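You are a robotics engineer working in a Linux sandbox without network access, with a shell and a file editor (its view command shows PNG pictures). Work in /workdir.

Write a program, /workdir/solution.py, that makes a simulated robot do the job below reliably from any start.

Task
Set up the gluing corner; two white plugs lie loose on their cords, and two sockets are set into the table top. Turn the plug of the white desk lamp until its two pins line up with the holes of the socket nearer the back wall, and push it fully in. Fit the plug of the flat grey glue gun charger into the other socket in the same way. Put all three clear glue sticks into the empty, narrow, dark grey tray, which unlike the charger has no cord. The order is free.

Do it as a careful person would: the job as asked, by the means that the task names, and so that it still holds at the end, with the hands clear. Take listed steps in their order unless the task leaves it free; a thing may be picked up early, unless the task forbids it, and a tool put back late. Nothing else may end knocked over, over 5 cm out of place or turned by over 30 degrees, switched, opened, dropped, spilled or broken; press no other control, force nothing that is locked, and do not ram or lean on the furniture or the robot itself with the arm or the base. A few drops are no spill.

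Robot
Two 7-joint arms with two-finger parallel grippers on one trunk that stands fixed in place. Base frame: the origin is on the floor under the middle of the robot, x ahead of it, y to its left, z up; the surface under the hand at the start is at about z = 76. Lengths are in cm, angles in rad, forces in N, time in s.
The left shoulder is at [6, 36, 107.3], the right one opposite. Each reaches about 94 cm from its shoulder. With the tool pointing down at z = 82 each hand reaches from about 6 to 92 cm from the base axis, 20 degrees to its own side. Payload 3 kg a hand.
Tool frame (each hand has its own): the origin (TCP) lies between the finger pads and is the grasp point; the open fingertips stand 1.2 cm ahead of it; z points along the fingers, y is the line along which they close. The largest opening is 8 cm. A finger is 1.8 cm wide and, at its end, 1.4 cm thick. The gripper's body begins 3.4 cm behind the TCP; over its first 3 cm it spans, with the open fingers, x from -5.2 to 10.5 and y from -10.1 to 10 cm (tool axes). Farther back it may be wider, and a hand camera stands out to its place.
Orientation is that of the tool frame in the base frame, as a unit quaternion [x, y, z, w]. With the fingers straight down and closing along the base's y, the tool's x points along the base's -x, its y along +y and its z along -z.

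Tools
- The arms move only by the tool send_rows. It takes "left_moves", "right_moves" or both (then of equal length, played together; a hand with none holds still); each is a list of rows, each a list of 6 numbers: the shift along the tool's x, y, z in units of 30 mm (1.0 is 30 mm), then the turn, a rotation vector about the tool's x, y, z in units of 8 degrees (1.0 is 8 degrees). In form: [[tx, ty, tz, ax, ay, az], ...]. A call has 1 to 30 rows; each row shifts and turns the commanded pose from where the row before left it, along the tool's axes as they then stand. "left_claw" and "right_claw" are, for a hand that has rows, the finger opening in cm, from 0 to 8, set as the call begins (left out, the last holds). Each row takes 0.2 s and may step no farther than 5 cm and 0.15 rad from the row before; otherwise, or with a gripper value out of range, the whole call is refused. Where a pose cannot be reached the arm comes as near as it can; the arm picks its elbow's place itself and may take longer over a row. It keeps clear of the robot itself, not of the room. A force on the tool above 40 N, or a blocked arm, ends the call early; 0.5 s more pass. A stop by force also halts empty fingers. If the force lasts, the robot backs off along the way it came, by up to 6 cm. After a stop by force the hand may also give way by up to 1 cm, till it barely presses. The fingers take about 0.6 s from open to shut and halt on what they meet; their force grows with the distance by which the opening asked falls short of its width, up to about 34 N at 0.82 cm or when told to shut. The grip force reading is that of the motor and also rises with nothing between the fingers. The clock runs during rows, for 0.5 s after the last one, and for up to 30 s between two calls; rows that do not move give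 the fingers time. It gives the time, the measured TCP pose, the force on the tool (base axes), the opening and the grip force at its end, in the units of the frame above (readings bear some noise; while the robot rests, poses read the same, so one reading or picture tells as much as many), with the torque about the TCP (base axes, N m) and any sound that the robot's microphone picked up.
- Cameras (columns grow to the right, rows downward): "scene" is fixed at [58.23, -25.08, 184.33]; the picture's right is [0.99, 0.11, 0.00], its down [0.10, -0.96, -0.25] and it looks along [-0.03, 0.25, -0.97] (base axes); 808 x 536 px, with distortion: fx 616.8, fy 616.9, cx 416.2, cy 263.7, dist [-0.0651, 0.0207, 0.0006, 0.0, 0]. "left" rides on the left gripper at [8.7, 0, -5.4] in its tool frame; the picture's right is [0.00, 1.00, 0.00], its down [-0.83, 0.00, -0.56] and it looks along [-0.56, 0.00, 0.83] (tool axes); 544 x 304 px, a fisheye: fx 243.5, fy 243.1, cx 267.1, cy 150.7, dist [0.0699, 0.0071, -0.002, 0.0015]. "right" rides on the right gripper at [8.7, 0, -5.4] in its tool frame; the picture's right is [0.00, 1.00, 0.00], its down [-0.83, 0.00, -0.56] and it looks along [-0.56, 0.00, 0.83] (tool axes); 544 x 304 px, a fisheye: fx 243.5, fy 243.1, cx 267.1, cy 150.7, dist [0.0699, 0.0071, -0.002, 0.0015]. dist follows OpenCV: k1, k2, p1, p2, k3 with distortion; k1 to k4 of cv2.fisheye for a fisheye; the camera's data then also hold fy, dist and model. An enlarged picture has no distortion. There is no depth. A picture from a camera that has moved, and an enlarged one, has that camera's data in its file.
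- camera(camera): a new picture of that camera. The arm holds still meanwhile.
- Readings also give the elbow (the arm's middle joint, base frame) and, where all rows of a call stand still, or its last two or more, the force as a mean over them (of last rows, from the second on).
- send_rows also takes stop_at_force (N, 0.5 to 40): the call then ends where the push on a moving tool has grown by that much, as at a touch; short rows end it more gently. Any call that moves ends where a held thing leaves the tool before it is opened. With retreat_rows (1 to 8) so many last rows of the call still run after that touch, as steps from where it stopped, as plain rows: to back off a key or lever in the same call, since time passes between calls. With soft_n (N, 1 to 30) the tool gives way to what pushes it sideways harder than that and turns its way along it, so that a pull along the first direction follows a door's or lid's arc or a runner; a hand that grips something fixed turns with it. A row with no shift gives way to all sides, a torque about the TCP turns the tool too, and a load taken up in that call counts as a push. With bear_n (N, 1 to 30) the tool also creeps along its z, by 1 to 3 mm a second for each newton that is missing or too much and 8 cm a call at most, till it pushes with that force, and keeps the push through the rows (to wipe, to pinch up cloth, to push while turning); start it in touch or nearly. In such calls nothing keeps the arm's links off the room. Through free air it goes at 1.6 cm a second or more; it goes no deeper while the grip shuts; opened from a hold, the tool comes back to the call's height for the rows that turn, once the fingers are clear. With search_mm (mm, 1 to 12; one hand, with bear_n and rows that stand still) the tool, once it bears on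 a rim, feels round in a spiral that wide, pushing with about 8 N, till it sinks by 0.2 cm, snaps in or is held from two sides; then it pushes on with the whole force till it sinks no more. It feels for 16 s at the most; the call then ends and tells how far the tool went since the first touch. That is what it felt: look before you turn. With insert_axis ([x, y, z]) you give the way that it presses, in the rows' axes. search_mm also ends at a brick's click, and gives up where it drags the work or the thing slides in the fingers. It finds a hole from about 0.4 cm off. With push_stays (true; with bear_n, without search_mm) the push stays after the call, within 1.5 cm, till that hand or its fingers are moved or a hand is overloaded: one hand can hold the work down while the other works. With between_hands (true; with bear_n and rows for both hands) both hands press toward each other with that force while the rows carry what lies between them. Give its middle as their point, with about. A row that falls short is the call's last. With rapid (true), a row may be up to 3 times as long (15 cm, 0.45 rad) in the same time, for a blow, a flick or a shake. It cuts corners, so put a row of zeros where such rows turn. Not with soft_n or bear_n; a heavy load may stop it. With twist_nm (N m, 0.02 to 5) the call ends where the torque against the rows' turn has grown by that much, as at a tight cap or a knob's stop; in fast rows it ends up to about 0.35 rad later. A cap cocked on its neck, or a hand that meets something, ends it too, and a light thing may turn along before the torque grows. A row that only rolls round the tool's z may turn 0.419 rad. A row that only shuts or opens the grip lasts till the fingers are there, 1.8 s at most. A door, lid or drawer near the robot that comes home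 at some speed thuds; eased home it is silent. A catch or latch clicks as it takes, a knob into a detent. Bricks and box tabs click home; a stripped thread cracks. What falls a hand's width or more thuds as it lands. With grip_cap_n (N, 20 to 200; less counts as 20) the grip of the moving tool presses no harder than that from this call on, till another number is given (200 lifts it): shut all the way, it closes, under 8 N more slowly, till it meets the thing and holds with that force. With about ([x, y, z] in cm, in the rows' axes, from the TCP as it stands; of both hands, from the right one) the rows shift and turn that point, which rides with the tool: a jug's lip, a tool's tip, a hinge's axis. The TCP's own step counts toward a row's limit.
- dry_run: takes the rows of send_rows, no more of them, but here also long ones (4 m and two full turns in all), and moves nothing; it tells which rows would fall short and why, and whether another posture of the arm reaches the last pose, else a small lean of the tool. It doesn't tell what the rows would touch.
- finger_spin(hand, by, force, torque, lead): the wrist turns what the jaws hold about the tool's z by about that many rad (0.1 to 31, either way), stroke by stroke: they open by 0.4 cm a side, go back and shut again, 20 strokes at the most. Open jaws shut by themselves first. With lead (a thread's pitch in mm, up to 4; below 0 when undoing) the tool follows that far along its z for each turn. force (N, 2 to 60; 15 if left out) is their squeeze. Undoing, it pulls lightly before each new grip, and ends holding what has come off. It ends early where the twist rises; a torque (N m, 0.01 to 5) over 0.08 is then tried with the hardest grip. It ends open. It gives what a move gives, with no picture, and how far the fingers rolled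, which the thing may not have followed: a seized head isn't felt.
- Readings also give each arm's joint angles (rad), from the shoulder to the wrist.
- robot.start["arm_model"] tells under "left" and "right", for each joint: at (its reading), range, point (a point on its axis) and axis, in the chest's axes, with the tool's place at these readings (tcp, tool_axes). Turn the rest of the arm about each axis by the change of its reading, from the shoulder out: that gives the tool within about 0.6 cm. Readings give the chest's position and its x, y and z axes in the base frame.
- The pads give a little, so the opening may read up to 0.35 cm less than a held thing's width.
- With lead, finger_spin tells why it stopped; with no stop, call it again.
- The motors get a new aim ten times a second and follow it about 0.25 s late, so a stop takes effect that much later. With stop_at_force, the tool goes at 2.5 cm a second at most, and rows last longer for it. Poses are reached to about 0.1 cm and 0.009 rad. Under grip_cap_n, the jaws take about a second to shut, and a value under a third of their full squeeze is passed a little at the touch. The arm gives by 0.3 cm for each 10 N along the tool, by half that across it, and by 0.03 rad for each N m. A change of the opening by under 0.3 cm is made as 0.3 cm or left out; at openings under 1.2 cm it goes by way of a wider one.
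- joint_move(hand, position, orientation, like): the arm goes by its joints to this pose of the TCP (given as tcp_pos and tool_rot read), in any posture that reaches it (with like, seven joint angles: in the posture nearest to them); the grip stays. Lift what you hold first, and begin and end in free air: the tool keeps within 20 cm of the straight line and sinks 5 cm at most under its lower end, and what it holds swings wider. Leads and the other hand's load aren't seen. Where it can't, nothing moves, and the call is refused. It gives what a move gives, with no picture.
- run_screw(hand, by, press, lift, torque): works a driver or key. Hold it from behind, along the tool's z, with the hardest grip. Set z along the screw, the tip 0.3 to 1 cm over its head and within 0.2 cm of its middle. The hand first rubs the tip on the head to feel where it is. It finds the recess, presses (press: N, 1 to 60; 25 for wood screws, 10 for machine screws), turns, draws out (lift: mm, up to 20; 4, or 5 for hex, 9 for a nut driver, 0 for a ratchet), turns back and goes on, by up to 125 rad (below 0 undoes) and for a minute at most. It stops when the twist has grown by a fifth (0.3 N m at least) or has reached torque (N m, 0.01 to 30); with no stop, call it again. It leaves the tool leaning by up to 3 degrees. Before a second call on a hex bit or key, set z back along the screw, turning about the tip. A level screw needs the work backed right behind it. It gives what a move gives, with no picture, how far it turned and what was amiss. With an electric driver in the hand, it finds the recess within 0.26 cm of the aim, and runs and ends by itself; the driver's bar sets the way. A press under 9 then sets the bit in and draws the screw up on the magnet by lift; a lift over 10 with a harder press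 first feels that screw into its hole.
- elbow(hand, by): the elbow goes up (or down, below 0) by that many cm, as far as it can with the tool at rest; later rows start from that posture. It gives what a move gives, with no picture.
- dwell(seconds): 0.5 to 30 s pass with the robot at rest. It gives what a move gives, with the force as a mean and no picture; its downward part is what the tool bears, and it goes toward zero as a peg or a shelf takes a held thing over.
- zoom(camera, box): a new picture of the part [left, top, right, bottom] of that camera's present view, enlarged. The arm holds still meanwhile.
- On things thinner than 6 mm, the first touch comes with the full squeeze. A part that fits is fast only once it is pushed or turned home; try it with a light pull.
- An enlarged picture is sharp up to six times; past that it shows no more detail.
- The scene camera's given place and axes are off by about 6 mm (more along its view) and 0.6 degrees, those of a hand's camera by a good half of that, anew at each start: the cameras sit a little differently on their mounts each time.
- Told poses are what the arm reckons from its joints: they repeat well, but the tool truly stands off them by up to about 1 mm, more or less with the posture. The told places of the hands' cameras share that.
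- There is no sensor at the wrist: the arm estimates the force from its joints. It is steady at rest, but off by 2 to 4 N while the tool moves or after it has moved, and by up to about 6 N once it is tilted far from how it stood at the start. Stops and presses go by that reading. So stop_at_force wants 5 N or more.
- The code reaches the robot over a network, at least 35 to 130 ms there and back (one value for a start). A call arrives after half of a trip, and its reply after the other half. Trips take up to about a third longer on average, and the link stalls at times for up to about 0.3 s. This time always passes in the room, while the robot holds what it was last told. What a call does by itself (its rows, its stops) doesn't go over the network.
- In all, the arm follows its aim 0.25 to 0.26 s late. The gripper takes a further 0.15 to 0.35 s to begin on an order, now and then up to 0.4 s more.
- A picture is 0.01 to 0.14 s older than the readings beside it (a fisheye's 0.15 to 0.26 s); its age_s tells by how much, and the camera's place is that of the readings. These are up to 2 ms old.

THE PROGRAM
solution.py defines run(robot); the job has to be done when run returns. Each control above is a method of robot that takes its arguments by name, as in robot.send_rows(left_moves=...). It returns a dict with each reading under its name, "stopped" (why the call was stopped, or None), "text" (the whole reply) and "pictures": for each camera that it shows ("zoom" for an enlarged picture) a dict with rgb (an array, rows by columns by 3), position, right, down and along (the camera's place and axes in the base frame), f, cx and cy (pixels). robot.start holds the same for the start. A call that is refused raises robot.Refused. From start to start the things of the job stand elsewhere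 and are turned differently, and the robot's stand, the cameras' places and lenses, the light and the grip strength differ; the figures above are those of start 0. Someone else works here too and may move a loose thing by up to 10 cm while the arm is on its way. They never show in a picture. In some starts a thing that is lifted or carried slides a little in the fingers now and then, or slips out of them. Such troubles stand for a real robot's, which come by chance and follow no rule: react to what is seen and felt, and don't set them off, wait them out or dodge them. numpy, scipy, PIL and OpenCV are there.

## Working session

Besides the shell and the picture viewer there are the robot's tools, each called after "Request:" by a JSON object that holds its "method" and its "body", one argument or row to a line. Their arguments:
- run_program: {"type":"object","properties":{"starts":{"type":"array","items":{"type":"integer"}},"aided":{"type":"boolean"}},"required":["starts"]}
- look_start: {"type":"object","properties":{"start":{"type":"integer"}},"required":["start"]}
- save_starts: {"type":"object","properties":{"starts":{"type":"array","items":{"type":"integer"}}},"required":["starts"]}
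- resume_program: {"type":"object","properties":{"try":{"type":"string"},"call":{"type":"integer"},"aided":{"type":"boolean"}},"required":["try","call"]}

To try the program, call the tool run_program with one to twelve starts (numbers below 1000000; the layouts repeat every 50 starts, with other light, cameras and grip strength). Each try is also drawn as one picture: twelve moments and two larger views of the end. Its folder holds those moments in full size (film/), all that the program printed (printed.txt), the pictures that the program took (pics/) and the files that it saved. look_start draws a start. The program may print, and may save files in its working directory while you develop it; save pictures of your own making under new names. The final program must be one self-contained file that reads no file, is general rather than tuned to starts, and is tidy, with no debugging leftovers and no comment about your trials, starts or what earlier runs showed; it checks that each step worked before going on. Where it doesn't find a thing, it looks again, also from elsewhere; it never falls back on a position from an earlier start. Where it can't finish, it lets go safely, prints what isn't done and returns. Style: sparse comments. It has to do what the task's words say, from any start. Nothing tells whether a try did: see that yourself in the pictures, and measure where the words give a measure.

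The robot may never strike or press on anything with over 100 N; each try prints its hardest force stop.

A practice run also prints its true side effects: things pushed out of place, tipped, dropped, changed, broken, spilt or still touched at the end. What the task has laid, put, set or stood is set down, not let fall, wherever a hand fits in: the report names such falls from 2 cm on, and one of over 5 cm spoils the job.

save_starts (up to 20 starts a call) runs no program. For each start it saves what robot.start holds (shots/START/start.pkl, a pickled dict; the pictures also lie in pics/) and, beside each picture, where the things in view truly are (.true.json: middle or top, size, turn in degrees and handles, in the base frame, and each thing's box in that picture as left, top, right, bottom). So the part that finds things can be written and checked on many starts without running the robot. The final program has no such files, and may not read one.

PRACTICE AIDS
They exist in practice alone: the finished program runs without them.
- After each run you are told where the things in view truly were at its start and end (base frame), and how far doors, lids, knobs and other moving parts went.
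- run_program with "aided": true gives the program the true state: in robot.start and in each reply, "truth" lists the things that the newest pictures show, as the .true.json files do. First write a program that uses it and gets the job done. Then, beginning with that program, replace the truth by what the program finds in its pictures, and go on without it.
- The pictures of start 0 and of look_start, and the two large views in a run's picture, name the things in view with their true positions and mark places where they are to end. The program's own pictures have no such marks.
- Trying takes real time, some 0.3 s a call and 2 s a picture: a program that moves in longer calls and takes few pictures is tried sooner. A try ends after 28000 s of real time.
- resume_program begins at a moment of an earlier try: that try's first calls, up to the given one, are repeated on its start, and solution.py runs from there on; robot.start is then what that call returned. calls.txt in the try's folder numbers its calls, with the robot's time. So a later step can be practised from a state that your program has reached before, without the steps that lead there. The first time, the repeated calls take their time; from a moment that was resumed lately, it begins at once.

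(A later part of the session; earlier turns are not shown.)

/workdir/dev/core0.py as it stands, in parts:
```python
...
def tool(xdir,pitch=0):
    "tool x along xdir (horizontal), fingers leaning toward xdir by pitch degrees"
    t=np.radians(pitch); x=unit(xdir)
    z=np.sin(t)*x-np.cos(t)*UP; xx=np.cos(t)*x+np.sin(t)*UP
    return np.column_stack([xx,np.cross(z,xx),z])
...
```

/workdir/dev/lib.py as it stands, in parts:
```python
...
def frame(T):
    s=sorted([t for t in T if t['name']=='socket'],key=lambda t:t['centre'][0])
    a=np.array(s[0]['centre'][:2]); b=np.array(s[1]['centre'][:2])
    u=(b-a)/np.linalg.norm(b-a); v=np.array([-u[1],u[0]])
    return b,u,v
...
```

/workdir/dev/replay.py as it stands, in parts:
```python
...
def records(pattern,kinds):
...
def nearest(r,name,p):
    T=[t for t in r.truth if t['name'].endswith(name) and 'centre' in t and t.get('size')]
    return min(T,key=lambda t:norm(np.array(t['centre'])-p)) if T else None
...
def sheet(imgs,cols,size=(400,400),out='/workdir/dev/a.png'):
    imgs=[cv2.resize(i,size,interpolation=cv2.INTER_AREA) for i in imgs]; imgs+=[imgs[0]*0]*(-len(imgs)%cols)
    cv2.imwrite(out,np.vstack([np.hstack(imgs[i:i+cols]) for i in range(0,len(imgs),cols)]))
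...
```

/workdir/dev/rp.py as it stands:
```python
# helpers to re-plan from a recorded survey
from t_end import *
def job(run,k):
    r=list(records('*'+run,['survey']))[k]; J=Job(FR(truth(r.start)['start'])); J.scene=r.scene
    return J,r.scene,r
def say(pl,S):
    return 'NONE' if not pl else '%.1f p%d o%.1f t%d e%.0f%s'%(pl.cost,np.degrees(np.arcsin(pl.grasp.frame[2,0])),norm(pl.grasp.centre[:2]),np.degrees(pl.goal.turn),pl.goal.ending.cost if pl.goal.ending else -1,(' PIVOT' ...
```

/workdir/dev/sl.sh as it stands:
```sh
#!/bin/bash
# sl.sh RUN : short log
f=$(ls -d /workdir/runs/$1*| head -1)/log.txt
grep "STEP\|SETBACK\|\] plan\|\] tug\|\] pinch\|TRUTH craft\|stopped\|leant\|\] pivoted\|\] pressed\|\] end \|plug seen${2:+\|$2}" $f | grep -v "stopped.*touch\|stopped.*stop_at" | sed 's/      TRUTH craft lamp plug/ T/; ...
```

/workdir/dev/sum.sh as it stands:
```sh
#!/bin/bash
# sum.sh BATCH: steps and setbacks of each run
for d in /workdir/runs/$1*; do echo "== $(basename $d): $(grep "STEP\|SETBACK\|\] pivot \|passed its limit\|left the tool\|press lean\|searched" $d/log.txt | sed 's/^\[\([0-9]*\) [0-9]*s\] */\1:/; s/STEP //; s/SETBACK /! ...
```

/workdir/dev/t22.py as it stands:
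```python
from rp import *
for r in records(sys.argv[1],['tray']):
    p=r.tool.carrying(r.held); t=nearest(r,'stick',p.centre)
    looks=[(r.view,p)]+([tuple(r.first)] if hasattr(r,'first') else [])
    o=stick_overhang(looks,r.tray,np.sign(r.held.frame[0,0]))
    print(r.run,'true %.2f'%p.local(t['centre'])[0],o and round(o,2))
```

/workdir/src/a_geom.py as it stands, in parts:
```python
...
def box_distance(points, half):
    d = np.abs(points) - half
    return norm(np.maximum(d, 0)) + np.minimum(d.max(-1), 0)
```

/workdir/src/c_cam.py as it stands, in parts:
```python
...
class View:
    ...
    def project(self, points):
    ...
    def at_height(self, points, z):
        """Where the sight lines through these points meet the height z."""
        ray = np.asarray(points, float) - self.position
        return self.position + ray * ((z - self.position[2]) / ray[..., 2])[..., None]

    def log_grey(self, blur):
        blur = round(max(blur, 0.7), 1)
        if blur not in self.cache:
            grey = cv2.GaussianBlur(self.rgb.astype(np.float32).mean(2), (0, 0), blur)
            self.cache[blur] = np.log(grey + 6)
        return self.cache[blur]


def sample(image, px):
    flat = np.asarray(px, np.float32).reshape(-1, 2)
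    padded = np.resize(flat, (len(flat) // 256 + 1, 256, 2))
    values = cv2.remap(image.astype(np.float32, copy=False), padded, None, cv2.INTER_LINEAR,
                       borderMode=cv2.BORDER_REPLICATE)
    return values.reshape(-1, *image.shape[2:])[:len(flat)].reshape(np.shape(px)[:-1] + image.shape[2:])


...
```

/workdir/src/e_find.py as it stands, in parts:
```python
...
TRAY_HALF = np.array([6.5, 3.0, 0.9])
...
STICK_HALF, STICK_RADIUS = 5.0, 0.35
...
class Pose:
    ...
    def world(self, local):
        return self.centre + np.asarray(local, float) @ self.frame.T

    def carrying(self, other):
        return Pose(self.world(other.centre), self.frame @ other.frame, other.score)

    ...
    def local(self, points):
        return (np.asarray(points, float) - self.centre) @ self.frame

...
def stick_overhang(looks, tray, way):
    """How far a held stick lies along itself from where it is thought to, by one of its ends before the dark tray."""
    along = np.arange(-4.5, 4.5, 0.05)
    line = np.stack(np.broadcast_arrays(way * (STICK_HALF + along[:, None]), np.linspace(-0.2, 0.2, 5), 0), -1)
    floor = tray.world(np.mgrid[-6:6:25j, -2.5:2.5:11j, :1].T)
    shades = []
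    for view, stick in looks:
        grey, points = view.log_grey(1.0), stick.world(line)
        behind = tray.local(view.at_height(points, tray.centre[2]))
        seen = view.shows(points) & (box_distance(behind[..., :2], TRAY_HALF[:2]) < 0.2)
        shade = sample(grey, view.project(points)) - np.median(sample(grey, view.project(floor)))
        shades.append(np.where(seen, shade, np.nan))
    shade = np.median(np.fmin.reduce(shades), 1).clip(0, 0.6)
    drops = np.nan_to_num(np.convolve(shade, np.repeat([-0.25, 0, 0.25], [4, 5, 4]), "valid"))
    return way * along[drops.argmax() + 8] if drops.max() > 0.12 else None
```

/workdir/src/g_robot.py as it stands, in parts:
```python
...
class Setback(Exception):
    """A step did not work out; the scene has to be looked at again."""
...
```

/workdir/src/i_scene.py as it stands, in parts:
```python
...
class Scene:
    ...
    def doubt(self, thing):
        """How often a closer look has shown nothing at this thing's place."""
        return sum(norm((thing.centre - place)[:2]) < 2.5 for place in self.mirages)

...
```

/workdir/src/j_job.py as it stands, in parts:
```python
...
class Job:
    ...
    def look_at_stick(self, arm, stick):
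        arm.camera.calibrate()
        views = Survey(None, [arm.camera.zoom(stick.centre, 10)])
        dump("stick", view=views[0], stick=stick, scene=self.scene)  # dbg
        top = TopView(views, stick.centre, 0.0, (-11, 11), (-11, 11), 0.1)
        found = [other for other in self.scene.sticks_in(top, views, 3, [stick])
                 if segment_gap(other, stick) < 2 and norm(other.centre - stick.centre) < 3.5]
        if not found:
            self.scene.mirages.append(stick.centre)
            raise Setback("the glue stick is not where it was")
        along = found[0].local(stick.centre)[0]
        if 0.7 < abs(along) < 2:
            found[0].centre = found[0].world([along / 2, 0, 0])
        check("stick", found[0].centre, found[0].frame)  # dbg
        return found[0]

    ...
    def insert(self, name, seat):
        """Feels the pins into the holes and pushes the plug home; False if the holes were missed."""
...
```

```bash
cd /workdir; grep -h -B1 -A1 "overhang" runs/078*/log.txt | cut -c1-110; grep -v "plug\|text:" runs/078_start710/log.txt | cut -c1-220 | sed -n 8,90p
```

```text
[27 45s]       TRUTH hot glue stick err [1.59 2.36 0.05] z 80.10 yaw err -0.74 tilt 0.30 true 1
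[27 45s] overhang -3.05
[27 45s]       TRUTH hot glue stick err [-0.23 -0.09 0.03] z 80.10 yaw err -0.74 tilt 0.30 true 1
--
[45 74s]       TRUTH hot glue stick err [0.87 1.19 -0.03] z 81.00 yaw err 0.80 tilt 0.25 true 1
[45 74s] overhang -1.35
[45 74s]       TRUTH hot glue stick err [0.07 0.10 -0.03] z 81.00 yaw err 0.80 tilt 0.25 true 1
--
[61 100s]       TRUTH hot glue stick err [0.15 0.22 -0.01] z 80.90 yaw err 0.12 tilt 0.31 true 0
[61 100s] overhang 0.10
[61 100s]       TRUTH hot glue stick err [0.08 0.14 -0.01] z 80.90 yaw err 0.12 tilt 0.31 true 0
--
[27 44s]       TRUTH hot glue stick err [-0.53 2.60 0.13] z 80.00 yaw err -0.03 tilt 0.18 true 2
[27 44s] overhang -2.80
[27 44s]       TRUTH hot glue stick err [-0.00 -0.15 0.13] z 80.00 yaw err -0.03 tilt 0.18 true 2
--
[42 65s]       TRUTH hot glue stick err [0.39 -1.81 0.05] z 80.80 yaw err -0.79 tilt 0.21 true 1
[42 65s] overhang 1.75
[42 65s]       TRUTH hot glue stick err [0.05 -0.09 0.06] z 80.80 yaw err -0.79 tilt 0.21 true 1
--
[66 118s]       TRUTH hot glue stick err [-0.11 0.62 -0.07] z 81.00 yaw err 0.31 tilt 0.12 true 1
[66 118s] overhang -0.75
[66 118s]       TRUTH hot glue stick err [-0.00 -0.12 -0.07] z 81.00 yaw err 0.31 tilt 0.12 true 1
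--
[40 74s]       TRUTH hot glue stick err [-0.82 2.64 0.03] z 80.20 yaw err 1.79 tilt 0.34 true 1
[40 74s] overhang -2.65
[40 74s]       TRUTH hot glue stick err [-0.05 0.10 0.03] z 80.20 yaw err 1.79 tilt 0.34 true 1
--
[57 101s]       TRUTH hot glue stick err [0.83 -2.55 0.04] z 80.90 yaw err -0.38 tilt 0.20 true 1
[57 101s] overhang -2.35
[57 101s]       TRUTH hot glue stick err [1.51 -4.80 0.04] z 80.90 yaw err -0.38 tilt 0.20 true 1
[6 4s]       TRUTH socket err [0.06 -0.04 1.10] z 75.80
[7 4s] lamps (((-3.80 24.20 -0.90) 169 0.82) ((-5.60 -18.00 11.10) -79 0.43))
[16 12s] lamps (((-3.20 25.20 -0.90) -178 0.88) ((-27.80 -18.00 11.10) -79 0.42))
[16 12s] boxes (0.60 1.67 0.28 0.73) (1.78 0.79 1.28 0.91)
[18 12s] sticks (((-39.50 -7.60) 1.00) ((-50.30 49.10) 1.00) ((-69.40 15.30) -0.40) ((-54.10 17.80) 1.00) ((-38.00 27.30) 0.12) ((-24.00 -0.90) 0.05) ((-34.40 20.30) 0.15) ((-37.30 19.40) 0.03))
[18 12s] STEP sticks
[18 12s] plan right 2.36 grasp [0.00 0.00 1.17] -15.00 skew 0.00 goal [-68.42 22.94 -0.20] turn 106.45
[18 12s] travel right [56.80 -33.48 84.52] 0.23
[20 35s] sticks (((-39.30 -8.50) -0.34) ((-34.30 -7.90) 0.00) ((-30.70 -4.80) 0.15) ((-31.40 -6.30) 0.08))
[20 35s] SETBACK the glue stick is not where it was
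[28 38s] lamps (((-3.20 25.20 -0.90) -178 0.88) ((-27.80 -17.80 11.10) -88 0.41))
[28 38s] boxes (0.61 1.67 0.77 0.73) (1.77 0.77 0.95 0.91)
[30 38s] sticks (((-50.30 49.10) 1.00) ((-39.50 -7.70) 0.70) ((-35.20 20.00) 0.21) ((-24.00 -0.90) -0.08) ((-54.10 17.80) 1.00) ((-38.00 27.30) 0.10) ((-69.40 15.30) -0.28) ((-52.80 61.90) -1.09))
[30 38s] STEP sticks
[30 38s] plan left 1.60 grasp [0.00 0.00 1.27] 30.00 skew 0.00 goal [-68.42 22.94 -0.20] turn 53.91
[30 38s] travel left [44.23 22.89 84.62] 0.44
[32 62s] calibrate left [-0.29 -0.11 -0.25] [-0.25 -0.32 -0.39] 0.75
[33 62s] sticks (((-49.90 48.90) 1.00) ((-46.10 48.90) 0.24) ((-54.80 56.50) 0.23) ((-41.20 54.30) -0.77))
[33 62s]       TRUTH hot glue stick err [0.22 -0.24 0.05] z 76.30 yaw err 0.50 tilt 0.00 true 0
[33 62s] plan left 2.10 grasp [-2.00 0.00 1.27] 42.00 skew 0.00 goal [-68.42 22.94 -0.20] turn 53.91
[36 68s] carry cost 0.09 0.34 turn 53.91
[40 74s] tray [0.16 0.13 0.00] 0.61 0.58
[40 74s]       TRUTH glue stick tray err [0.35 -0.10 0.10] z 76.90 yaw err -0.39 tilt 0.00 true 0
[40 74s]       TRUTH hot glue stick err [-0.82 2.64 0.03] z 80.20 yaw err 1.79 tilt 0.34 true 1
[40 74s] overhang -2.65
[40 74s]       TRUTH hot glue stick err [-0.05 0.10 0.03] z 80.20 yaw err 1.79 tilt 0.34 true 1
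[43 78s] let go 0.58
[47 82s] plan right 1.40 grasp [0.00 0.00 1.27] 30.00 skew 0.00 goal [-69.60 22.71 0.55] turn 47.96
[48 87s] travel right [41.47 -8.52 84.62] 0.33
[50 91s] sticks (((-53.80 18.00) 1.00) ((-53.80 18.00) 0.97) ((-44.50 21.20) 0.04) ((-64.80 25.60) 0.04))
[50 91s]       TRUTH hot glue stick err [0.05 0.05 0.05] z 76.30 yaw err -0.35 tilt 0.00 true 0
[50 91s] plan right 1.56 grasp [2.00 0.00 1.27] 30.00 skew 0.00 goal [-69.60 22.71 0.55] turn 47.96
[53 96s] carry cost 0.07 0.16 turn 47.96
[57 101s] tray [0.21 0.26 0.00] 0.86 0.58
[57 101s]       TRUTH glue stick tray err [0.07 -0.03 0.10] z 76.90 yaw err -0.63 tilt 0.00 true 0
[57 101s]       TRUTH hot glue stick err [0.83 -2.55 0.04] z 80.90 yaw err -0.38 tilt 0.20 true 1
[57 101s] overhang -2.35
[57 101s]       TRUTH hot glue stick err [1.51 -4.80 0.04] z 80.90 yaw err -0.38 tilt 0.20 true 1
[60 105s]    stopped: stopped in row 3 (right hand): the force on the tool changed by as much as was asked; the commanded pose now l
[60 105s] let go 0.58
[64 110s] plan right 2.24 grasp [0.00 0.00 1.17] 15.00 skew 0.00 goal [-68.71 23.14 0.55] turn -74.63
[64 110s] travel right [56.85 -33.54 84.52] 0.51
[66 114s] sticks (((-39.50 -7.60) 0.39) ((-33.30 -7.80) 0.81) ((-28.10 -2.20) 0.15) ((-32.60 -6.50) 0.07))
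[66 114s] SETBACK the glue stick is not where it was
[75 122s] lamps (((-3.20 25.20 -0.90) -178 0.88) ((-27.80 -18.00 11.10) -79 0.41))
[75 122s] boxes (0.60 1.72 0.79 1.13) (1.78 0.82 0.95 0.64)
[77 122s] sticks (((-39.50 -7.60) 0.47) ((-38.20 27.20) 0.12) ((-34.50 20.40) 0.17) ((-24.10 0.70) -0.11) ((-64.50 23.80) -0.06) ((-69.10 15.50) -0.39) ((-49.50 5.80) -0.48) ((-53.60 53.80) 0.05))
[77 122s] STEP sticks
[77 122s] plan right 2.12 grasp [0.00 0.00 1.17] 15.00 skew 0.00 goal [-68.73 22.99 0.55] turn -74.02
[77 122s] travel right [56.80 -33.42 84.52] 0.39
[80 147s] sticks (((-39.50 -7.70) 0.17) ((-28.60 -1.90) 0.17) ((-33.60 -7.90) 0.80) ((-46.90 0.20) -0.17))
[80 147s] SETBACK the glue stick is not where it was
[89 155s] lamps (((-3.20 25.20 -0.90) -178 0.88) ((-27.80 -18.00 11.10) -79 0.42))
[89 155s] boxes (0.60 1.72 0.81 1.13) (1.78 0.83 0.93 0.64)
[91 155s] sticks (((-39.50 -7.60) 0.34) ((-24.00 -0.90) -0.08) ((-38.00 27.30) 0.13) ((-35.20 20.20) 0.17) ((-68.90 15.60) -0.38) ((-49.90 6.10) -0.56) ((-64.50 23.80) -0.11) ((-53.20 52.20) -0.17))
[91 155s] travel right [28.75 -21.74 102.90] 1.04
[97 173s] sticks (((-64.60 24.30) 0.34) ((-39.10 -8.00) 0.28) ((-36.20 19.80) -0.00) ((-38.50 27.00) -0.04) ((-38.10 52.20) -0.12) ((-57.40 38.60) -0.08) ((-69.10 15.50) -0.42) ((-47.90 43.30) 0.63))
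[97 173s] searched (-62 8) True
[97 173s] STEP sticks
[97 173s] plan left 1.49 grasp [0.00 0.00 1.27] 30.00 skew 0.00 goal [-68.72 22.99 0.55] turn 46.48
[98 179s] travel left [46.80 17.13 84.62] 0.34
[100 185s] sticks (((-47.10 44.70) -0.56) ((-41.20 54.10) 0.23) ((-55.80 50.60) -0.02) ((-59.70 43.60) -0.00))
[100 185s] SETBACK the glue stick is not where it was
[100 185s] unwind [0.12 0.17 0.13 1.08 0.17 0.12 0.17 0.13 1.07 0.17 0.12 0.17 0.13 1.06 0.17]
[102 190s] unwind [0.17 0.21 0.16 0.74 0.20 0.15 0.19 0.17 0.23 0.21 0.15 0.19 0.18 0.23 0.22]
[113 202s] lamps (((-3.20 25.20 -0.90) -178 0.88) ((-27.80 -18.00 11.10) -79 0.41))
[113 202s] boxes (0.60 1.73 0.77 1.13) (1.78 0.84 0.95 0.64)
[115 202s] sticks (((-39.50 -7.60) 0.34) ((-64.60 23.90) -0.05) ((-24.10 0.70) -0.07) ((-69.20 15.50) -0.30) ((-38.00 27.30) 0.10) ((-35.20 20.00) 0.17) ((-52.00 57.50) -0.89) ((-55.70 58.80) 0.19))
[115 202s] travel right [28.75 -21.74 102.90] 1.11
[120 220s] sticks (((-35.90 19.90) 0.12) ((-64.60 24.40) 0.29) ((-69.10 15.60) -0.60) ((-37.70 52.20) 0.46) ((-72.40 58.60) -0.60) ((-38.20 27.10) -0.05) ((-43.70 56.60) -0.19) ((-56.40 42.10) -0.23))
[120 220s] searched (-62 8) True
[120 220s] STEP sticks
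[120 220s] plan left 1.82 grasp [0.00 0.00 1.27] 30.00 skew 0.00 goal [-68.73 23.00 0.55] turn -106.40
[121 226s] travel left [56.75 26.36 84.62] 0.32
[123 229s] sticks (((-38.70 51.00) -0.24) ((-45.50 44.70) -0.92) ((-32.00 54.70) 0.28) ((-41.00 54.30) 0.22))
[123 229s] SETBACK the glue stick is not where it was
[131 232s] lamps (((-3.20 25.20 -0.90) -178 0.88) ((-27.80 -18.00 11.10) -79 0.42))
[131 232s] boxes (0.60 1.73 0.79 1.13) (1.77 0.84 0.96 0.64)
[133 232s] sticks (((-39.50 -7.60) 0.34) ((-38.00 27.30) 0.11) ((-69.10 15.50) -0.25) ((-24.10 0.70) -0.02) ((-34.70 20.30) 0.17) ((-64.30 22.80) -0.13) ((-38.00 19.20) 0.04) ((-52.80 58.50) -0.79))
[133 232s] travel right [28.75 -21.74 102.90] 1.11
[139 250s] sticks (((-66.30 34.60) -0.81) ((-34.90 20.20) 0.13) ((-64.40 24.00) 0.31) ((-69.10 15.60) -0.45) ((-31.10 -4.90) -0.21) ((-38.50 27.10) -0.08) ((-57.20 41.20) -0.74) ((-39.00 -7.90) 0.22))
[139 250s] searched (-62 8) False
[140 255s] travel left [28.26 17.29 102.90] 0.81
```

```bash
cd /workdir/dev && grep -n "def doubt" -A3 ../src/i_scene.py; cat > t23.py <<'EOF'
from rp import *
imgs=[]
for r in list(records('078_start710',['tray']))+list(records('078_start701',['tray']))[1:]:
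    p=r.tool.carrying(r.held); t=nearest(r,'stick',p.centre); e=p.local(t['centre'])
    for v,q in (tuple(r.first),(r.view,p)):
        img=v.rgb[...,::-1].copy()
        for s in (-1,1): cv2.circle(img,tuple(v.project(q.world(e+[s*5,0,0])).round().astype(int).tolist()),4,(0,0,255),1)
        imgs.append(img)
sheet(imgs,4,(400,400))
EOF
python3 t23.py
```

```text
130:    def doubt(self, thing):
131-        """How often a closer look has shown nothing at this thing's place."""
132-        return sum(norm((thing.centre - place)[:2]) < 2.5 for place in self.mirages)
133-
```

View /workdir/dev/a.png

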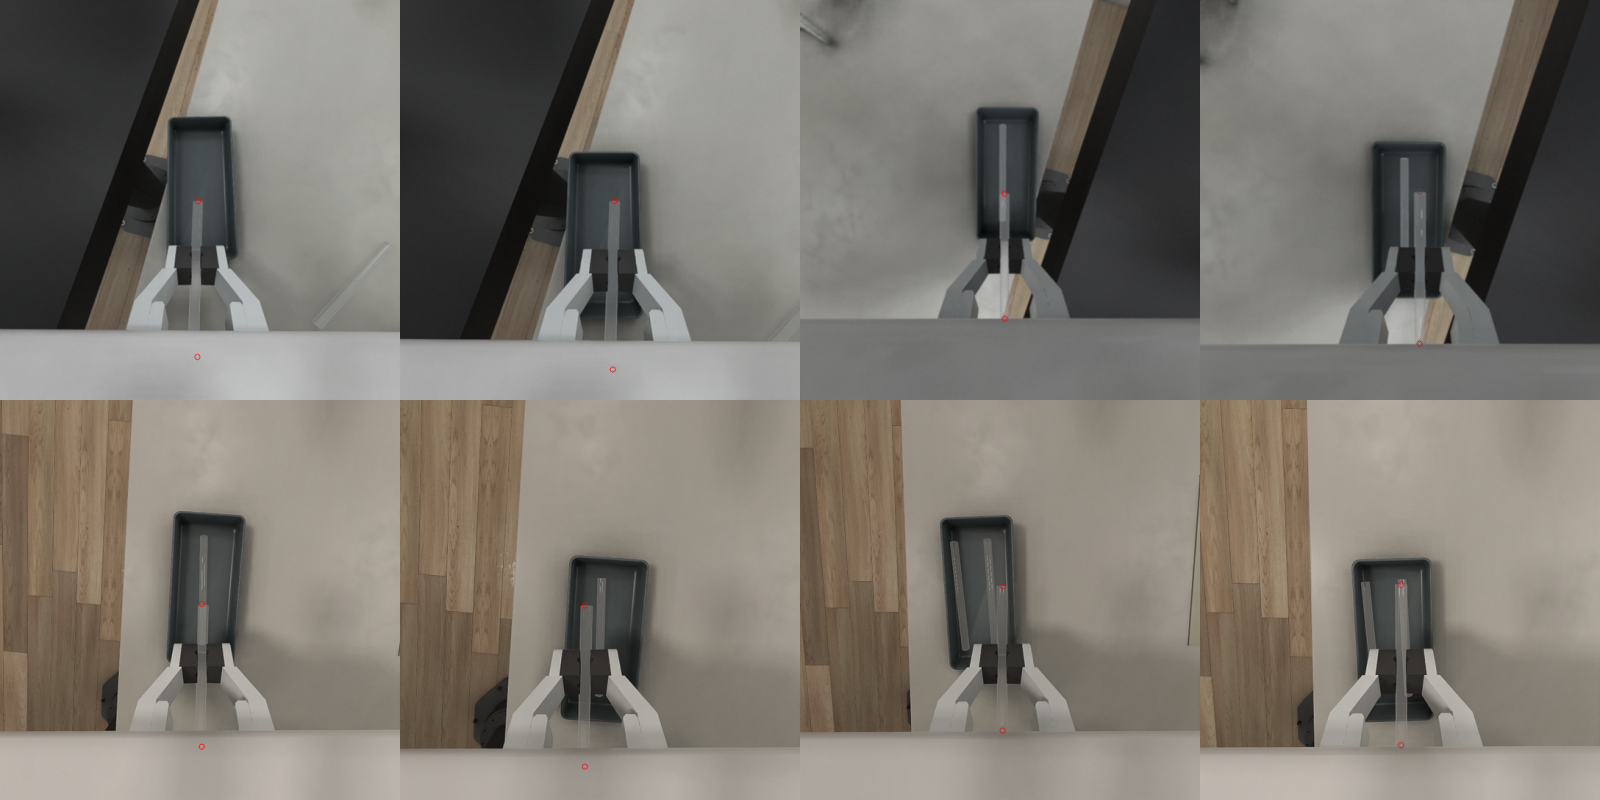

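```bash
cd /workdir/dev && cat > t23.py <<'EOF'
from rp import *
r=list(records('078_start710',['tray']))[1]
p=r.tool.carrying(r.held); way=np.sign(r.held.frame[0,0]); print(r.held.centre,r.held.frame[:,0])
along = np.arange(-4.5, 4.5, 0.25)
line = np.stack(np.broadcast_arrays(way * (STICK_HALF + along[:, None]), np.linspace(-0.2, 0.2, 5), 0), -1)
print(along)
for v,q in (tuple(r.first),(r.view,p)):
    floor = r.tray.world(np.mgrid[-6:6:25j, -2.5:2.5:11j, :1].T); g=v.log_grey(1)
    print(np.median(sample(g,v.project(q.world(line))),1)-np.median(sample(g,v.project(floor))))
    print(box_distance(r.tray.local(v.at_height(q.world(line[:,2]),r.tray.centre[2]))[:,:2],TRAY_HALF[:2]))
EOF
python3 t23.py; python3 t22.py '078*'
```

```text
[1.15 0.   2.1 ] [-0.87 -0.   -0.5 ]
[-4.5  -4.25 -4.   -3.75 -3.5  -3.25 -3.   -2.75 -2.5  -2.25 -2.   -1.75 -1.5  -1.25 -1.   -0.75 -0.5  -0.25  0.    0.25  0.5   0.75  1.    1.25  1.5   1.75  2.    2.25
  2.5   2.75  3.    3.25  3.5   3.75  4.    4.25]
[ 0.75  0.76  0.75  0.77  0.81  0.79  0.77  0.73  0.58  0.58  0.58  0.59  0.6   0.6   0.6   0.6   0.59  0.6   0.6   0.59  0.59  0.59  0.6   0.6   0.6   0.59  0.59  0.44
 -0.09 -0.29 -0.19 -0.    0.57  0.71  0.76  0.8 ]
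[-2.09 -2.45 -2.5  -2.5  -2.5  -2.5  -2.5  -2.5  -2.5  -2.5  -2.5  -2.5  -2.5  -2.5  -2.5  -2.5  -2.5  -2.5  -2.5  -2.5  -2.5  -2.5  -2.5  -2.5  -2.47 -2.12 -1.77 -1.42
 -1.07 -0.72 -0.37 -0.02  0.33  0.69  1.04  1.39]
[ 0.67  0.71  0.73  0.71  0.7   0.7   0.71  0.61  0.2   0.2   0.2   0.19  0.19  0.18  0.15  0.12  0.02 -0.13 -0.1   0.38  0.7   0.79  0.86  0.89  0.9   0.9   0.9   0.92
  0.94  0.96  0.97  0.97  0.98  0.98  0.99  0.99]
[-2.4  -2.4  -2.4  -2.4  -2.4  -2.4  -2.4  -2.4  -2.4  -2.4  -2.4  -2.4  -2.4  -2.23 -1.88 -1.53 -1.19 -0.84 -0.49 -0.14  0.21  0.56  0.91  1.26  1.61  1.96  2.31  2.66
  3.01  3.36  3.71  4.06  4.41  4.76  5.11  5.46]
078_start701 true -2.84 -3.05
078_start701 true -1.47 -1.45
078_start701 true 0.26 0.05
078_start703 true -2.66 -2.8
078_start703 true 1.85 1.75
078_start703 true -0.63 -0.75
078_start710 true -2.76 -2.65
078_start710 true 2.68 -2.35
```

```bash
cd /workdir && python3 - <<'EOF'
import sys; sys.path.insert(0,'dev'); from ed import *
sub(E,'''    shade = np.median(np.fmin.reduce(shades), 1).clip(0, 0.6)
''','''    shade = np.median(np.fmin.reduce(shades), 1).clip(0, 0.8)
    shade = np.minimum(shade, np.fmin.accumulate(shade) + 0.1)
''')
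sub(J,'''            self.scene.mirages.append(stick.centre)
            raise Setback("the glue stick is not where it was")''','''            self.scene.mirages.append(stick.centre)
            if self.scene.doubt(stick) > 1:
                return stick
            raise Setback("the glue stick is not where it was")''')
EOF
cd dev; python3 t22.py '07[78]*'; cd ..; cat src/i_scene.py | sed -n 175,385p
```

```text
077_start701 true 0.27 0.1
077_start701 true 0.09 0.5
077_start701 true 0.18 0.25
077_start703 true 0.13 0.15
077_start703 true -1.24 None
077_start703 true -0.22 -0.25
077_start705 true 0.18 0.1
077_start705 true -0.44 -0.3
077_start705 true -0.15 0.05
077_start710 true -0.03 0.05
077_start710 true -0.12 -0.2
077_start710 true 0.29 0.3
078_start701 true -2.84 -3.05
078_start701 true -1.47 -1.45
078_start701 true 0.26 0.0
078_start703 true -2.66 -2.8
078_start703 true 1.85 1.8
078_start703 true -0.63 -0.75
078_start710 true -2.76 -2.65
078_start710 true 2.68 2.6
        """The lamp shines once its plug is in a socket, which shows whether the first plug was rightly named."""
        self.unlit = self.unlit or view
        if len(self.homes) != 1 or self.told_apart or "lamp" not in self.devices:
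            return
        glow, self.told_apart = self.glow(view), True
        note("glow", glow)  # dbg
        loose = "lamp" not in self.plugs or norm((self.plugs["lamp"].centre - self.table.centre)[:2]) > 2
        if glow < 0.08 if "lamp" in self.homes else glow > 0.25 and loose:
            note("SETBACK swapped")  # dbg
            self.plugs = {OTHER[name]: plug for name, plug in self.plugs.items()}
            self.homes.clear()

    def plugs_in(self, views):
        """What looks like a plug in these pictures; a seated one is given its seat's pose."""
        for name, socket in self.sockets.items():
            if name in self.homes and views[0].shows(socket.centre, 20):
                if fit_plugged(views.showing(socket.centre, 5), socket).score < 0.22:
                    del self.homes[name]
        found = list(self.homes.values())
        found += [plug for plug in self.plugs.values() if plug not in found and not views[0].shows(plug.centre)]
        top, fits = table_view(views, self.table, TABLE_Z + 3.3, 0.12, (-62, 9), (-14, 38)), []
        guesses = plug_candidates(top, self.on_table(top.grid(), 3))
        for guess in guesses + [Pose(plug.centre, plug.frame, 0.55) for plug in self.plugs.values()]:
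            if apart(guess, found + [plug for plug in fits if plug.score > 0.75]):
                plug = fit_plug(views.showing(guess.centre, 4), guess.centre, 0.8, self)
                if plug.score > 0.25:
                    fits.append(Pose(plug.centre, plug.frame, plug.score + 0.5 * guess.score - 0.15 * self.doubt(plug)))
        for plug in sorted(fits, key=lambda plug: -plug.score):
            if apart(plug, found) and (len(found) < 2 or plug.score > found[1].score - 0.15):
                found.append(plug)
        return found

    def tracer(self, views, plugs, taken=()):
        """A function that follows cords through these pictures, shunning the points that another cord has taken."""
        top = table_view(views, self.table, CORD_Z, 0.08, (-66, 9), (-14, 40))
        grid, maps = top.grid(), cord_maps(top)
        covered = ~(self.on_table(grid, -0.5) & top.seen)
        if "charger" in self.devices:
            covered |= flat_gap(self.devices["charger"], CHARGER_HALF, grid) < 0.4
        for plug in plugs:
            covered |= flat_gap(plug, PLUG_HALF, views[0].at_height(grid, plug.centre[2])) < 0.6
        if len(taken):
            maps[:, cKDTree(taken).query(grid, distance_upper_bound=1)[0] < 0.4] *= 0.2
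        return functools.partial(trace_cord, top, maps, covered)

    def caught_strand(self, name, plug, views):
        """The part of a cord that comes out from under its own plug."""
        rim, ways = rectangle(PLUG_HALF + 0.5, 0.3)
        front = rim[:, 1] > -PLUG_HALF[1]
        steps = self.tracer(views, [plug])(plug.world(rim[front]), ways[front] @ plug.frame.T, 15)
        return cord_to(steps, self.outlet(name), 8, 15)[1]

    def cord_path(self, name, steps, view):
        outlet, length = self.outlet(name), CORD_LENGTH[name]
        if outlet is None:
            return -10.0, np.zeros((0, 3))
        return cord_to(steps, view.at_height(outlet, CORD_Z), length - 1.5, length)

    def read_plugs(self, views):
        """Finds the plugs and tells them apart by following their cords."""
        found = self.plugs_in(views)
        trace = self.tracer(views, found)
        if "charger" in self.devices:
            ways = [self.devices["charger"].carrying(Pose([0, 0, 0], yawed(turn))) for turn in (0, np.pi)]
            front, back = (trace(*lead("charger", way, views[0]), 4)[-1][2].max() for way in ways)
            self.devices["charger"] = ways[int(back > front + 1.5)]
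        options = {name: [(-21.0, None, None)] for name in PLUGS}
        for plug in found:
            steps = trace(plug.world(SLEEVE_END), -plug.frame[:, 1], 25)
            for name in PLUGS:
                score, path = self.cord_path(name, steps, views[0])
                score = max(score, -15) + 35 * (min(plug.score, 0.9) - 0.82) - 5 * max(self.drag(name, plug) - 5, 0)
                if plug is self.homes.get(name):
                    score = 100.0
                elif name in self.plugs:
                    strayed = norm((plug.centre - self.plugs[name].centre)[:2])
                    score += (20 if self.told_apart else 5) * max(1 - strayed / 10, 0) / (1 + self.doubt(plug))
                options[name].append((score, plug, path))
        note("plugs", [(self.table.local(p.centre)[:2].round().tolist(), round(p.score, 2), round(a[0], 1), round(b[0], 1), len(a[2]) / 2, len(b[2]) / 2) for p, a, b in zip(found, options["lamp"][1:], options["charger"][1:])])  # dbg
        pair = max((pair for pair in itertools.product(*options.values())
                    if pair[0][1] is None or pair[0][1] is not pair[1][1]), key=lambda pair: pair[0][0] + pair[1][0])
        self.plugs, self.cords = {}, {}
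        for (_, plug, path), name in sorted(zip(pair, PLUGS), key=lambda choice: -choice[0][0]):
            if plug and self.cords:
                steps = self.tracer(views, found, *self.cords.values())(plug.world(SLEEVE_END), -plug.frame[:, 1], 25)
                _, path = self.cord_path(name, steps, views[0])
            if plug:
                self.plugs[name], self.cords[name] = plug, path

    def cord(self, name):
        """The model of a plug's cord; where its device is unknown, the cord is taken to run straight."""
        plug = self.plugs[name]
        behind = Pose(plug.world([0, -CORD_LENGTH[name] - 8, 0]), plug.frame @ yawed(np.pi / 2))
        device = self.devices.get(name, behind)
        return Cord(name, plug, self.cords[name], device, FRICTION[name] + 0.05 * self.tangled(name))

    def upset(self, name, cord, trail):
        """The cost of where a cord drags or pushes its device on these ways."""
        joints = cord.joints(trail)
        device = joints[:, :, -1]
        moved = norm(device - device[0]).max(0)
        if name not in self.devices or name == "lamp":
            return (name in self.devices) * 3 * np.maximum(moved - 0.5, 0)
        discs = device[:, :, None] + (joints[:, :, -2] - device)[:, :, None] * np.array([[-0.45], [0], [0.45]])
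        sink = lambda gaps, room: np.maximum(room - gaps.min(-1), 0)
        cost = 0.12 * moved
        for block in self.blocks(name, name + " plug"):
            depth = sink(block.distance(discs), CHARGER_HALF[1])
            cost += 2.5 * (depth.max(0) - depth[0])
        inset = self.table.local(device)[..., 1] + 8
        for room, weight in ((11, 1.2), (6, 6.0)):
            cost += weight * np.maximum(min(inset[0, 0], room) - inset.min(0), 0)
        crept = cord.joints(cord.relax(trail[-1], cord.HELD, 0.3 * cord.friction))[:, -1]
        cost += 2.5 * np.clip(-self.table.local(crept)[:, 1], 0, 12)
        wanted = [(self.sockets[name].centre, 2.5)]
        if not self.seated("lamp") and "lamp" in self.plugs:
            swept = sink(norm((joints[:, :, -8:-1] - self.plugs["lamp"].centre)[..., :2]), 4.5)
            cost += 4 * (swept.max(0) - swept[0])
            wanted += [(self.sockets["lamp"].centre, 2.5), (self.plugs["lamp"].centre, 1.0)]
            wanted += [(point, 0.15) for point in self.cords["lamp"][::6]]
        return cost + sum(weight * sink(norm((discs[-1] - place)[..., :2]), 8) for place, weight in wanted)

    def clutter(self, name, cord, trail, seat):
        """The cost of where a cord comes to lie on these ways to a seat."""
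        joints, other = cord.joints(trail[-1]), OTHER[name]
        line = np.concatenate(np.linspace(joints[:, 2:-2], joints[:, 3:-1], 3, endpoint=False), 1)
        costs = 1.5 * cord.strain(trail[-1]) + snag(seat, line) + 8 * np.maximum(np.abs(cord.winding(trail)) - 2.8, 0)
        for jammed, device in self.jams:
            if norm(jammed.world(SLEEVE_END) - seat.world(SLEEVE_END)) < 3:
                costs += 25 * np.clip(1.2 - norm((joints[:, -1] - device)[:, :2]) / 15, 0.2, 1)
        if self.seated(other):
            hooked = self.tangled(name) and seat.local(self.sockets[other].centre)[1] > 0
            return costs + hooked * (15 if self.jams else 28)
        costs += 3 * np.clip(1 - flat_gap(self.sockets[other], PLUG_HALF, line).min(1) / 2, 0, 1) ** 2
        return costs + 15 * np.clip(1 - self.cord_gap(other, line, 20).min(1) / 4, 0, 1)

    def hops(self, name, cord, trail):
        """Extra heights that take the charger's cord over the lamp's plug, or let a folded cord clear the pins."""
        if name == "lamp" and cord.folded:
            span = norm((self.plugs[name].world(SLEEVE_END) - self.outlet(name))[:2])
            return [[np.clip(np.sqrt(max(CORD_LENGTH[name] ** 2 - span ** 2, 0)) - 7.5, 0, 6), 6]]
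        if name == "lamp" or "lamp" not in self.plugs:
            return np.zeros((trail.shape[1], 2))
        gaps = norm((cord.joints(trail) - self.plugs["lamp"].centre)[..., :2]).min(2)
        return np.outer(self.tangled(name) * (gaps.min(0) < np.minimum(gaps[0] - 1, 2)), [7.5, 0])

    def endings(self, name, shoulder):
        """The ways to seat a plug, straight or by a detour, rated by where its cord and its device come to lie."""
        plug, socket, cord = self.plugs[name], self.sockets[name], self.cord(name)
        blocks, endings = self.blocks(name + " plug", "charger"), []
        places = [socket.world(far * heading(k * np.pi / 6)) for far in (7, 13, 19, 25, 32) for k in range(12)]
        places = [place for place in places if self.vacant(blocks, place, 3.5) and norm((place - shoulder)[:2]) < 81]
        places.insert(0, (plug.centre + socket.centre) / 2)
        vias = [(x, y, ahead) for ahead in (0, -1, 1, -2, 2) for x, y, _ in places]
        vias = np.array(vias if name == "charger" else vias[:1])
        globals()["DEBUG"] = cord, [], []  # dbg
        for quarter in (np.pi / 2, -np.pi / 2):
            for way in goals_at(plug, Pose(socket.world(SEATED), socket.frame @ yawed(quarter))):
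                legs = vias - [*plug.centre[:2], -way.turn / 2], [*socket.centre[:2], way.turn / 2] - vias
                trail = cord.carry(*legs)
                swing = np.ptp(np.broadcast_arrays(0, legs[0][:, 2], way.turn), axis=0)
                detour = sum(norm(leg[:, :2]) for leg in legs) - norm(sum(legs)[:, :2])
                costs = self.upset(name, cord, trail) + self.clutter(name, cord, trail, way) + np.abs(vias[:, 2])
                costs += 0.05 * swing ** 2 + 6 * np.maximum(swing - 3.5, 0) + 0.1 * detour + 2 * (detour > 0.01)
                courses = np.c_[np.r_[[DIRECT[:3]], vias[1:]], self.hops(name, cord, trail)]
                if courses[0, 4]:
                    courses[0, 2] = 0.3 * way.turn
                DEBUG[1].append(trail), DEBUG[2].append(costs)  # dbg
                note("ending", round(np.degrees(way.turn)), costs[0], costs.min(), self.table.local(vias[costs.argmin()])[:2], courses[costs.argmin(), 2:]) if costs.min() < 40 else 0  # dbg
                endings += [Ending(Pose(way.centre, way.frame, 1.0), costs[k], plug, way.turn, courses[k])
                            for k in {0, costs[:len(places)].argmin(), costs.argmin()}]
        least = min(ending.cost for ending in endings)
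        return [ending._replace(cost=ending.cost - least) for ending in endings if ending.cost < least + 35]

    def drag(self, name, plug):
        """How far the cord would have to drag its device for the plug to stand at this pose."""
        outlet = self.outlet(name)
        return 0.0 if outlet is None else max(norm(plug.world([0, -5.3, 0]) - outlet) + 2.5 - CORD_LENGTH[name], 0)

    def bare(self, points):
        """Where nothing known lies on the table."""
        free = self.on_table(points, 1.0)
        things = [(self.tray, TRAY_HALF), (self.devices.get("charger"), CHARGER_HALF)]
        things += [(plug, PLUG_HALF + 1) for plug in self.plugs.values()]
        things += [(socket, PLATE_HALF) for socket in self.sockets.values()]
        for thing, half in things:
            if thing:
                free &= flat_gap(thing, half, points) > 0.7
        if "lamp" in self.devices:
            free &= norm((points - self.devices["lamp"].centre)[..., :2]) > 9.5
        cords = np.concatenate([np.zeros((1, 3)), *self.cords.values()])
        return free & (cKDTree(cords[:, :2]).query(points[..., :2], distance_upper_bound=2)[0] > 1.2)

    def sticks_in(self, top, views, count, known=()):
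        """Likely sticks lying in a top view, the surest first."""
        sticks, boxes = [], [box for box in (self.tray, self.devices.get("charger")) if box]
        for guess in (*known, *stick_candidates(top, self.bare(top.grid()), np.radians(np.arange(0, 180, 2.5)), count)):
            stick = fit_stick(views.showing(guess.centre, 7), guess)
            line = stick.world(np.outer(np.arange(-4, 5), [1, 0, 0]))
            stick.score *= min(guess.score / 0.55, 1) * min(self.bare(line).mean() + 0.35, 1) * 0.7 ** self.doubt(stick)
            if any(flat_gap(box, TRAY_HALF, line).max() < 2.4 for box in boxes):
                stick.score *= 0.5
            sticks.append(stick)
        note("sticks", [(self.table.local(s.centre)[:2].round(1).tolist(), round(float(s.score), 2)) for s in sticks])  # dbg
        return sorted((stick for stick in sticks if stick.score > 0.45), key=lambda stick: -stick.score)

    def read_sticks(self, views, least):
        top = table_view(views, self.table, TABLE_Z + STICK_RADIUS, 0.1, (-76, -24), (-12, 64))
        self.sticks = [stick for stick in self.sticks_in(top, views, 8) if stick.score > least]
```

```bash
cd /workdir && python3 - <<'EOF'
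import sys; sys.path.insert(0,'dev'); from ed import *
sub(J,'''            if self.scene.doubt(stick) > 1:
''','''            if self.scene.doubt(stick) > 1 and stick.score > 0.55:
''')
EOF
cd dev; cat fz.py; python3 fz.py 3 077_start705:0:-10:8:24 077_start705:2:-10:8:24 077_start705:6:-10:8:24 075_start659:0:-15:8:28 075_start659:1:-15:8:28 075_start659:2:-15:8:28; cd ..; dev/sum.sh 075_start659; dev/sl.sh 075_start659 ending
```

```text
# fz.py cols RUN:index:u:v:r ... : enlarged survey top views
from replay import *
imgs=[]
for a in sys.argv[2:]:
    run,k,u,v,h=a.split(':'); u,v,h=float(u),float(v),float(h); r=list(records('*'+run,['survey']))[int(k)]; S=r.scene
    top=table_view(r.views,S.table,77,h/260,(u-h,u+h),(v-h,v+h))
    im=np.clip((top.rgb/np.median(top.rgb)-0.25)*190,0,255).astype(np.uint8)[...,::-1].copy()
    imgs.append(label(im[::-1].copy(),'%d/%d'%(r.start,r.n)))
cols=int(sys.argv[1]); W=min(1560//cols,520); sheet(imgs,cols,(W,W))
== 075_start659: 14:lamp 35:!the thing cannot be carried there in this grasp 41:charger 76:lamp 
[14]  T err [0.29 -0.10 0.08] z 78.10 yaw err -0.41 tilt 3.12 true 0
[14] STEP lamp
[14] ending -73 5.14 5.14 [1.19 4.35] [0.00 0.00 0.00]
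[14] ending 107 4.77 4.77 [1.19 4.35] [0.00 0.00 0.00]
[14] plan 16.01 grasp [0.71 0.71 0.40] 42.00 skew 0.00 goal [-3.60 9.32 2.20] turn 0.00
[17] plug seen [-0.33 0.01 -0.16] 0.56 3.70
[17]  T err [-0.12 -0.10 -0.08] z 78.10 yaw err -0.50 tilt 3.70 true 0
[17] plan 13.11 grasp [0.00 0.60 0.55] 51.00 skew -22.00 goal [0.00 0.00 1.20] turn -72.61
[21]  T err [-0.01 -0.20 -0.09] z 78.20 yaw err -0.54 tilt 0.25 true 1
[23]  T err [-0.04 -0.31 -0.17] z 80.60 yaw err -1.13 tilt 2.29 true 1
[26]  T err [0.04 -0.15 -0.19] z 81.10 yaw err -0.04 tilt 31.07 true 33
[28]  T err [0.09 -0.16 -0.15] z 84.00 yaw err 0.14 tilt 31.01 true 33
[32]    text: the right forearm leant on something, up to 14 N
[33]    text: the right forearm leant on something, up to 15 N
[34]    text: the right forearm leant on something, up to 13 N
[35] SETBACK the thing cannot be carried there in this grasp
[41]  T err [0.19 -0.16 0.83] z 78.20 yaw err 0.55 tilt 20.33 true 21
[41] STEP charger
[41] ending -162 131.05 31.77 [-32.00 21.65] [-1.00 0.00 0.00]
[41] ending 198 99.56 23.25 [-47.21 16.00] [2.00 0.00 0.00]
[41] plan 1.07 grasp [0.00 0.00 0.70] 18.00 skew 0.00 goal [-19.50 0.00 1.20] turn 198.36
[43] plug seen [0.18 -0.45 -0.05] 0.55 14.01
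[43] plan 0.76 grasp [0.00 0.00 0.70] 18.00 skew 0.00 goal [-19.50 0.00 1.20] turn 197.39
[67] end 1.94 [5.79 1.59 5.01] True
[76]  T err [0.28 -0.13 0.91] z 78.20 yaw err 1.05 tilt 16.59 true 21
[76] STEP lamp
[76] ending -28 2.03 2.03 [-2.04 1.10] [0.00 0.00 0.00]
[76] ending 152 3.27 3.27 [-2.04 1.10] [0.00 0.00 0.00]
[76] plan 1.58 grasp [0.00 0.00 0.70] 32.00 skew 0.00 goal [0.00 0.00 1.20] turn -28.42
[79] plug seen [-0.41 -0.04 -1.22] 0.45 9.42
[79]  T err [0.18 -0.31 -0.34] z 78.20 yaw err 1.55 tilt 9.42 true 21
[79] plan 1.47 grasp [0.00 0.00 0.70] -20.00 skew 0.00 goal [0.00 0.00 1.20] turn -25.80
[81] plug seen [0.35 -0.04 0.30] 0.30 19.89
[81]  T err [0.18 -0.17 0.01] z 78.20 yaw err 0.70 tilt 19.89 true 21
[81] plan 0.70 grasp [0.00 0.00 0.70] -30.00 skew 0.00 goal [0.00 0.00 1.20] turn -29.12
[85]  T err [0.10 -0.15 0.05] z 78.20 yaw err -0.07 tilt 19.41 true 20
[87]  T err [0.05 -0.14 0.12] z 80.60 yaw err 0.51 tilt 19.88 true 20
[91]  T err [0.01 -0.23 0.04] z 81.90 yaw err 0.08 tilt 1.63 true 1
[93]  T err [0.16 -0.26 -0.05] z 80.70 yaw err -0.95 tilt 3.61 true 1
[106]  T err [0.09 -0.24 0.16] z 77.20 yaw err -0.65 tilt 1.53 true 1
[106] end 1.69 [3.74 0.30 6.85] True
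[115]  T err [0.09 -0.23 -0.05] z 77.20 yaw err -0.01 tilt 0.00 true 1
```

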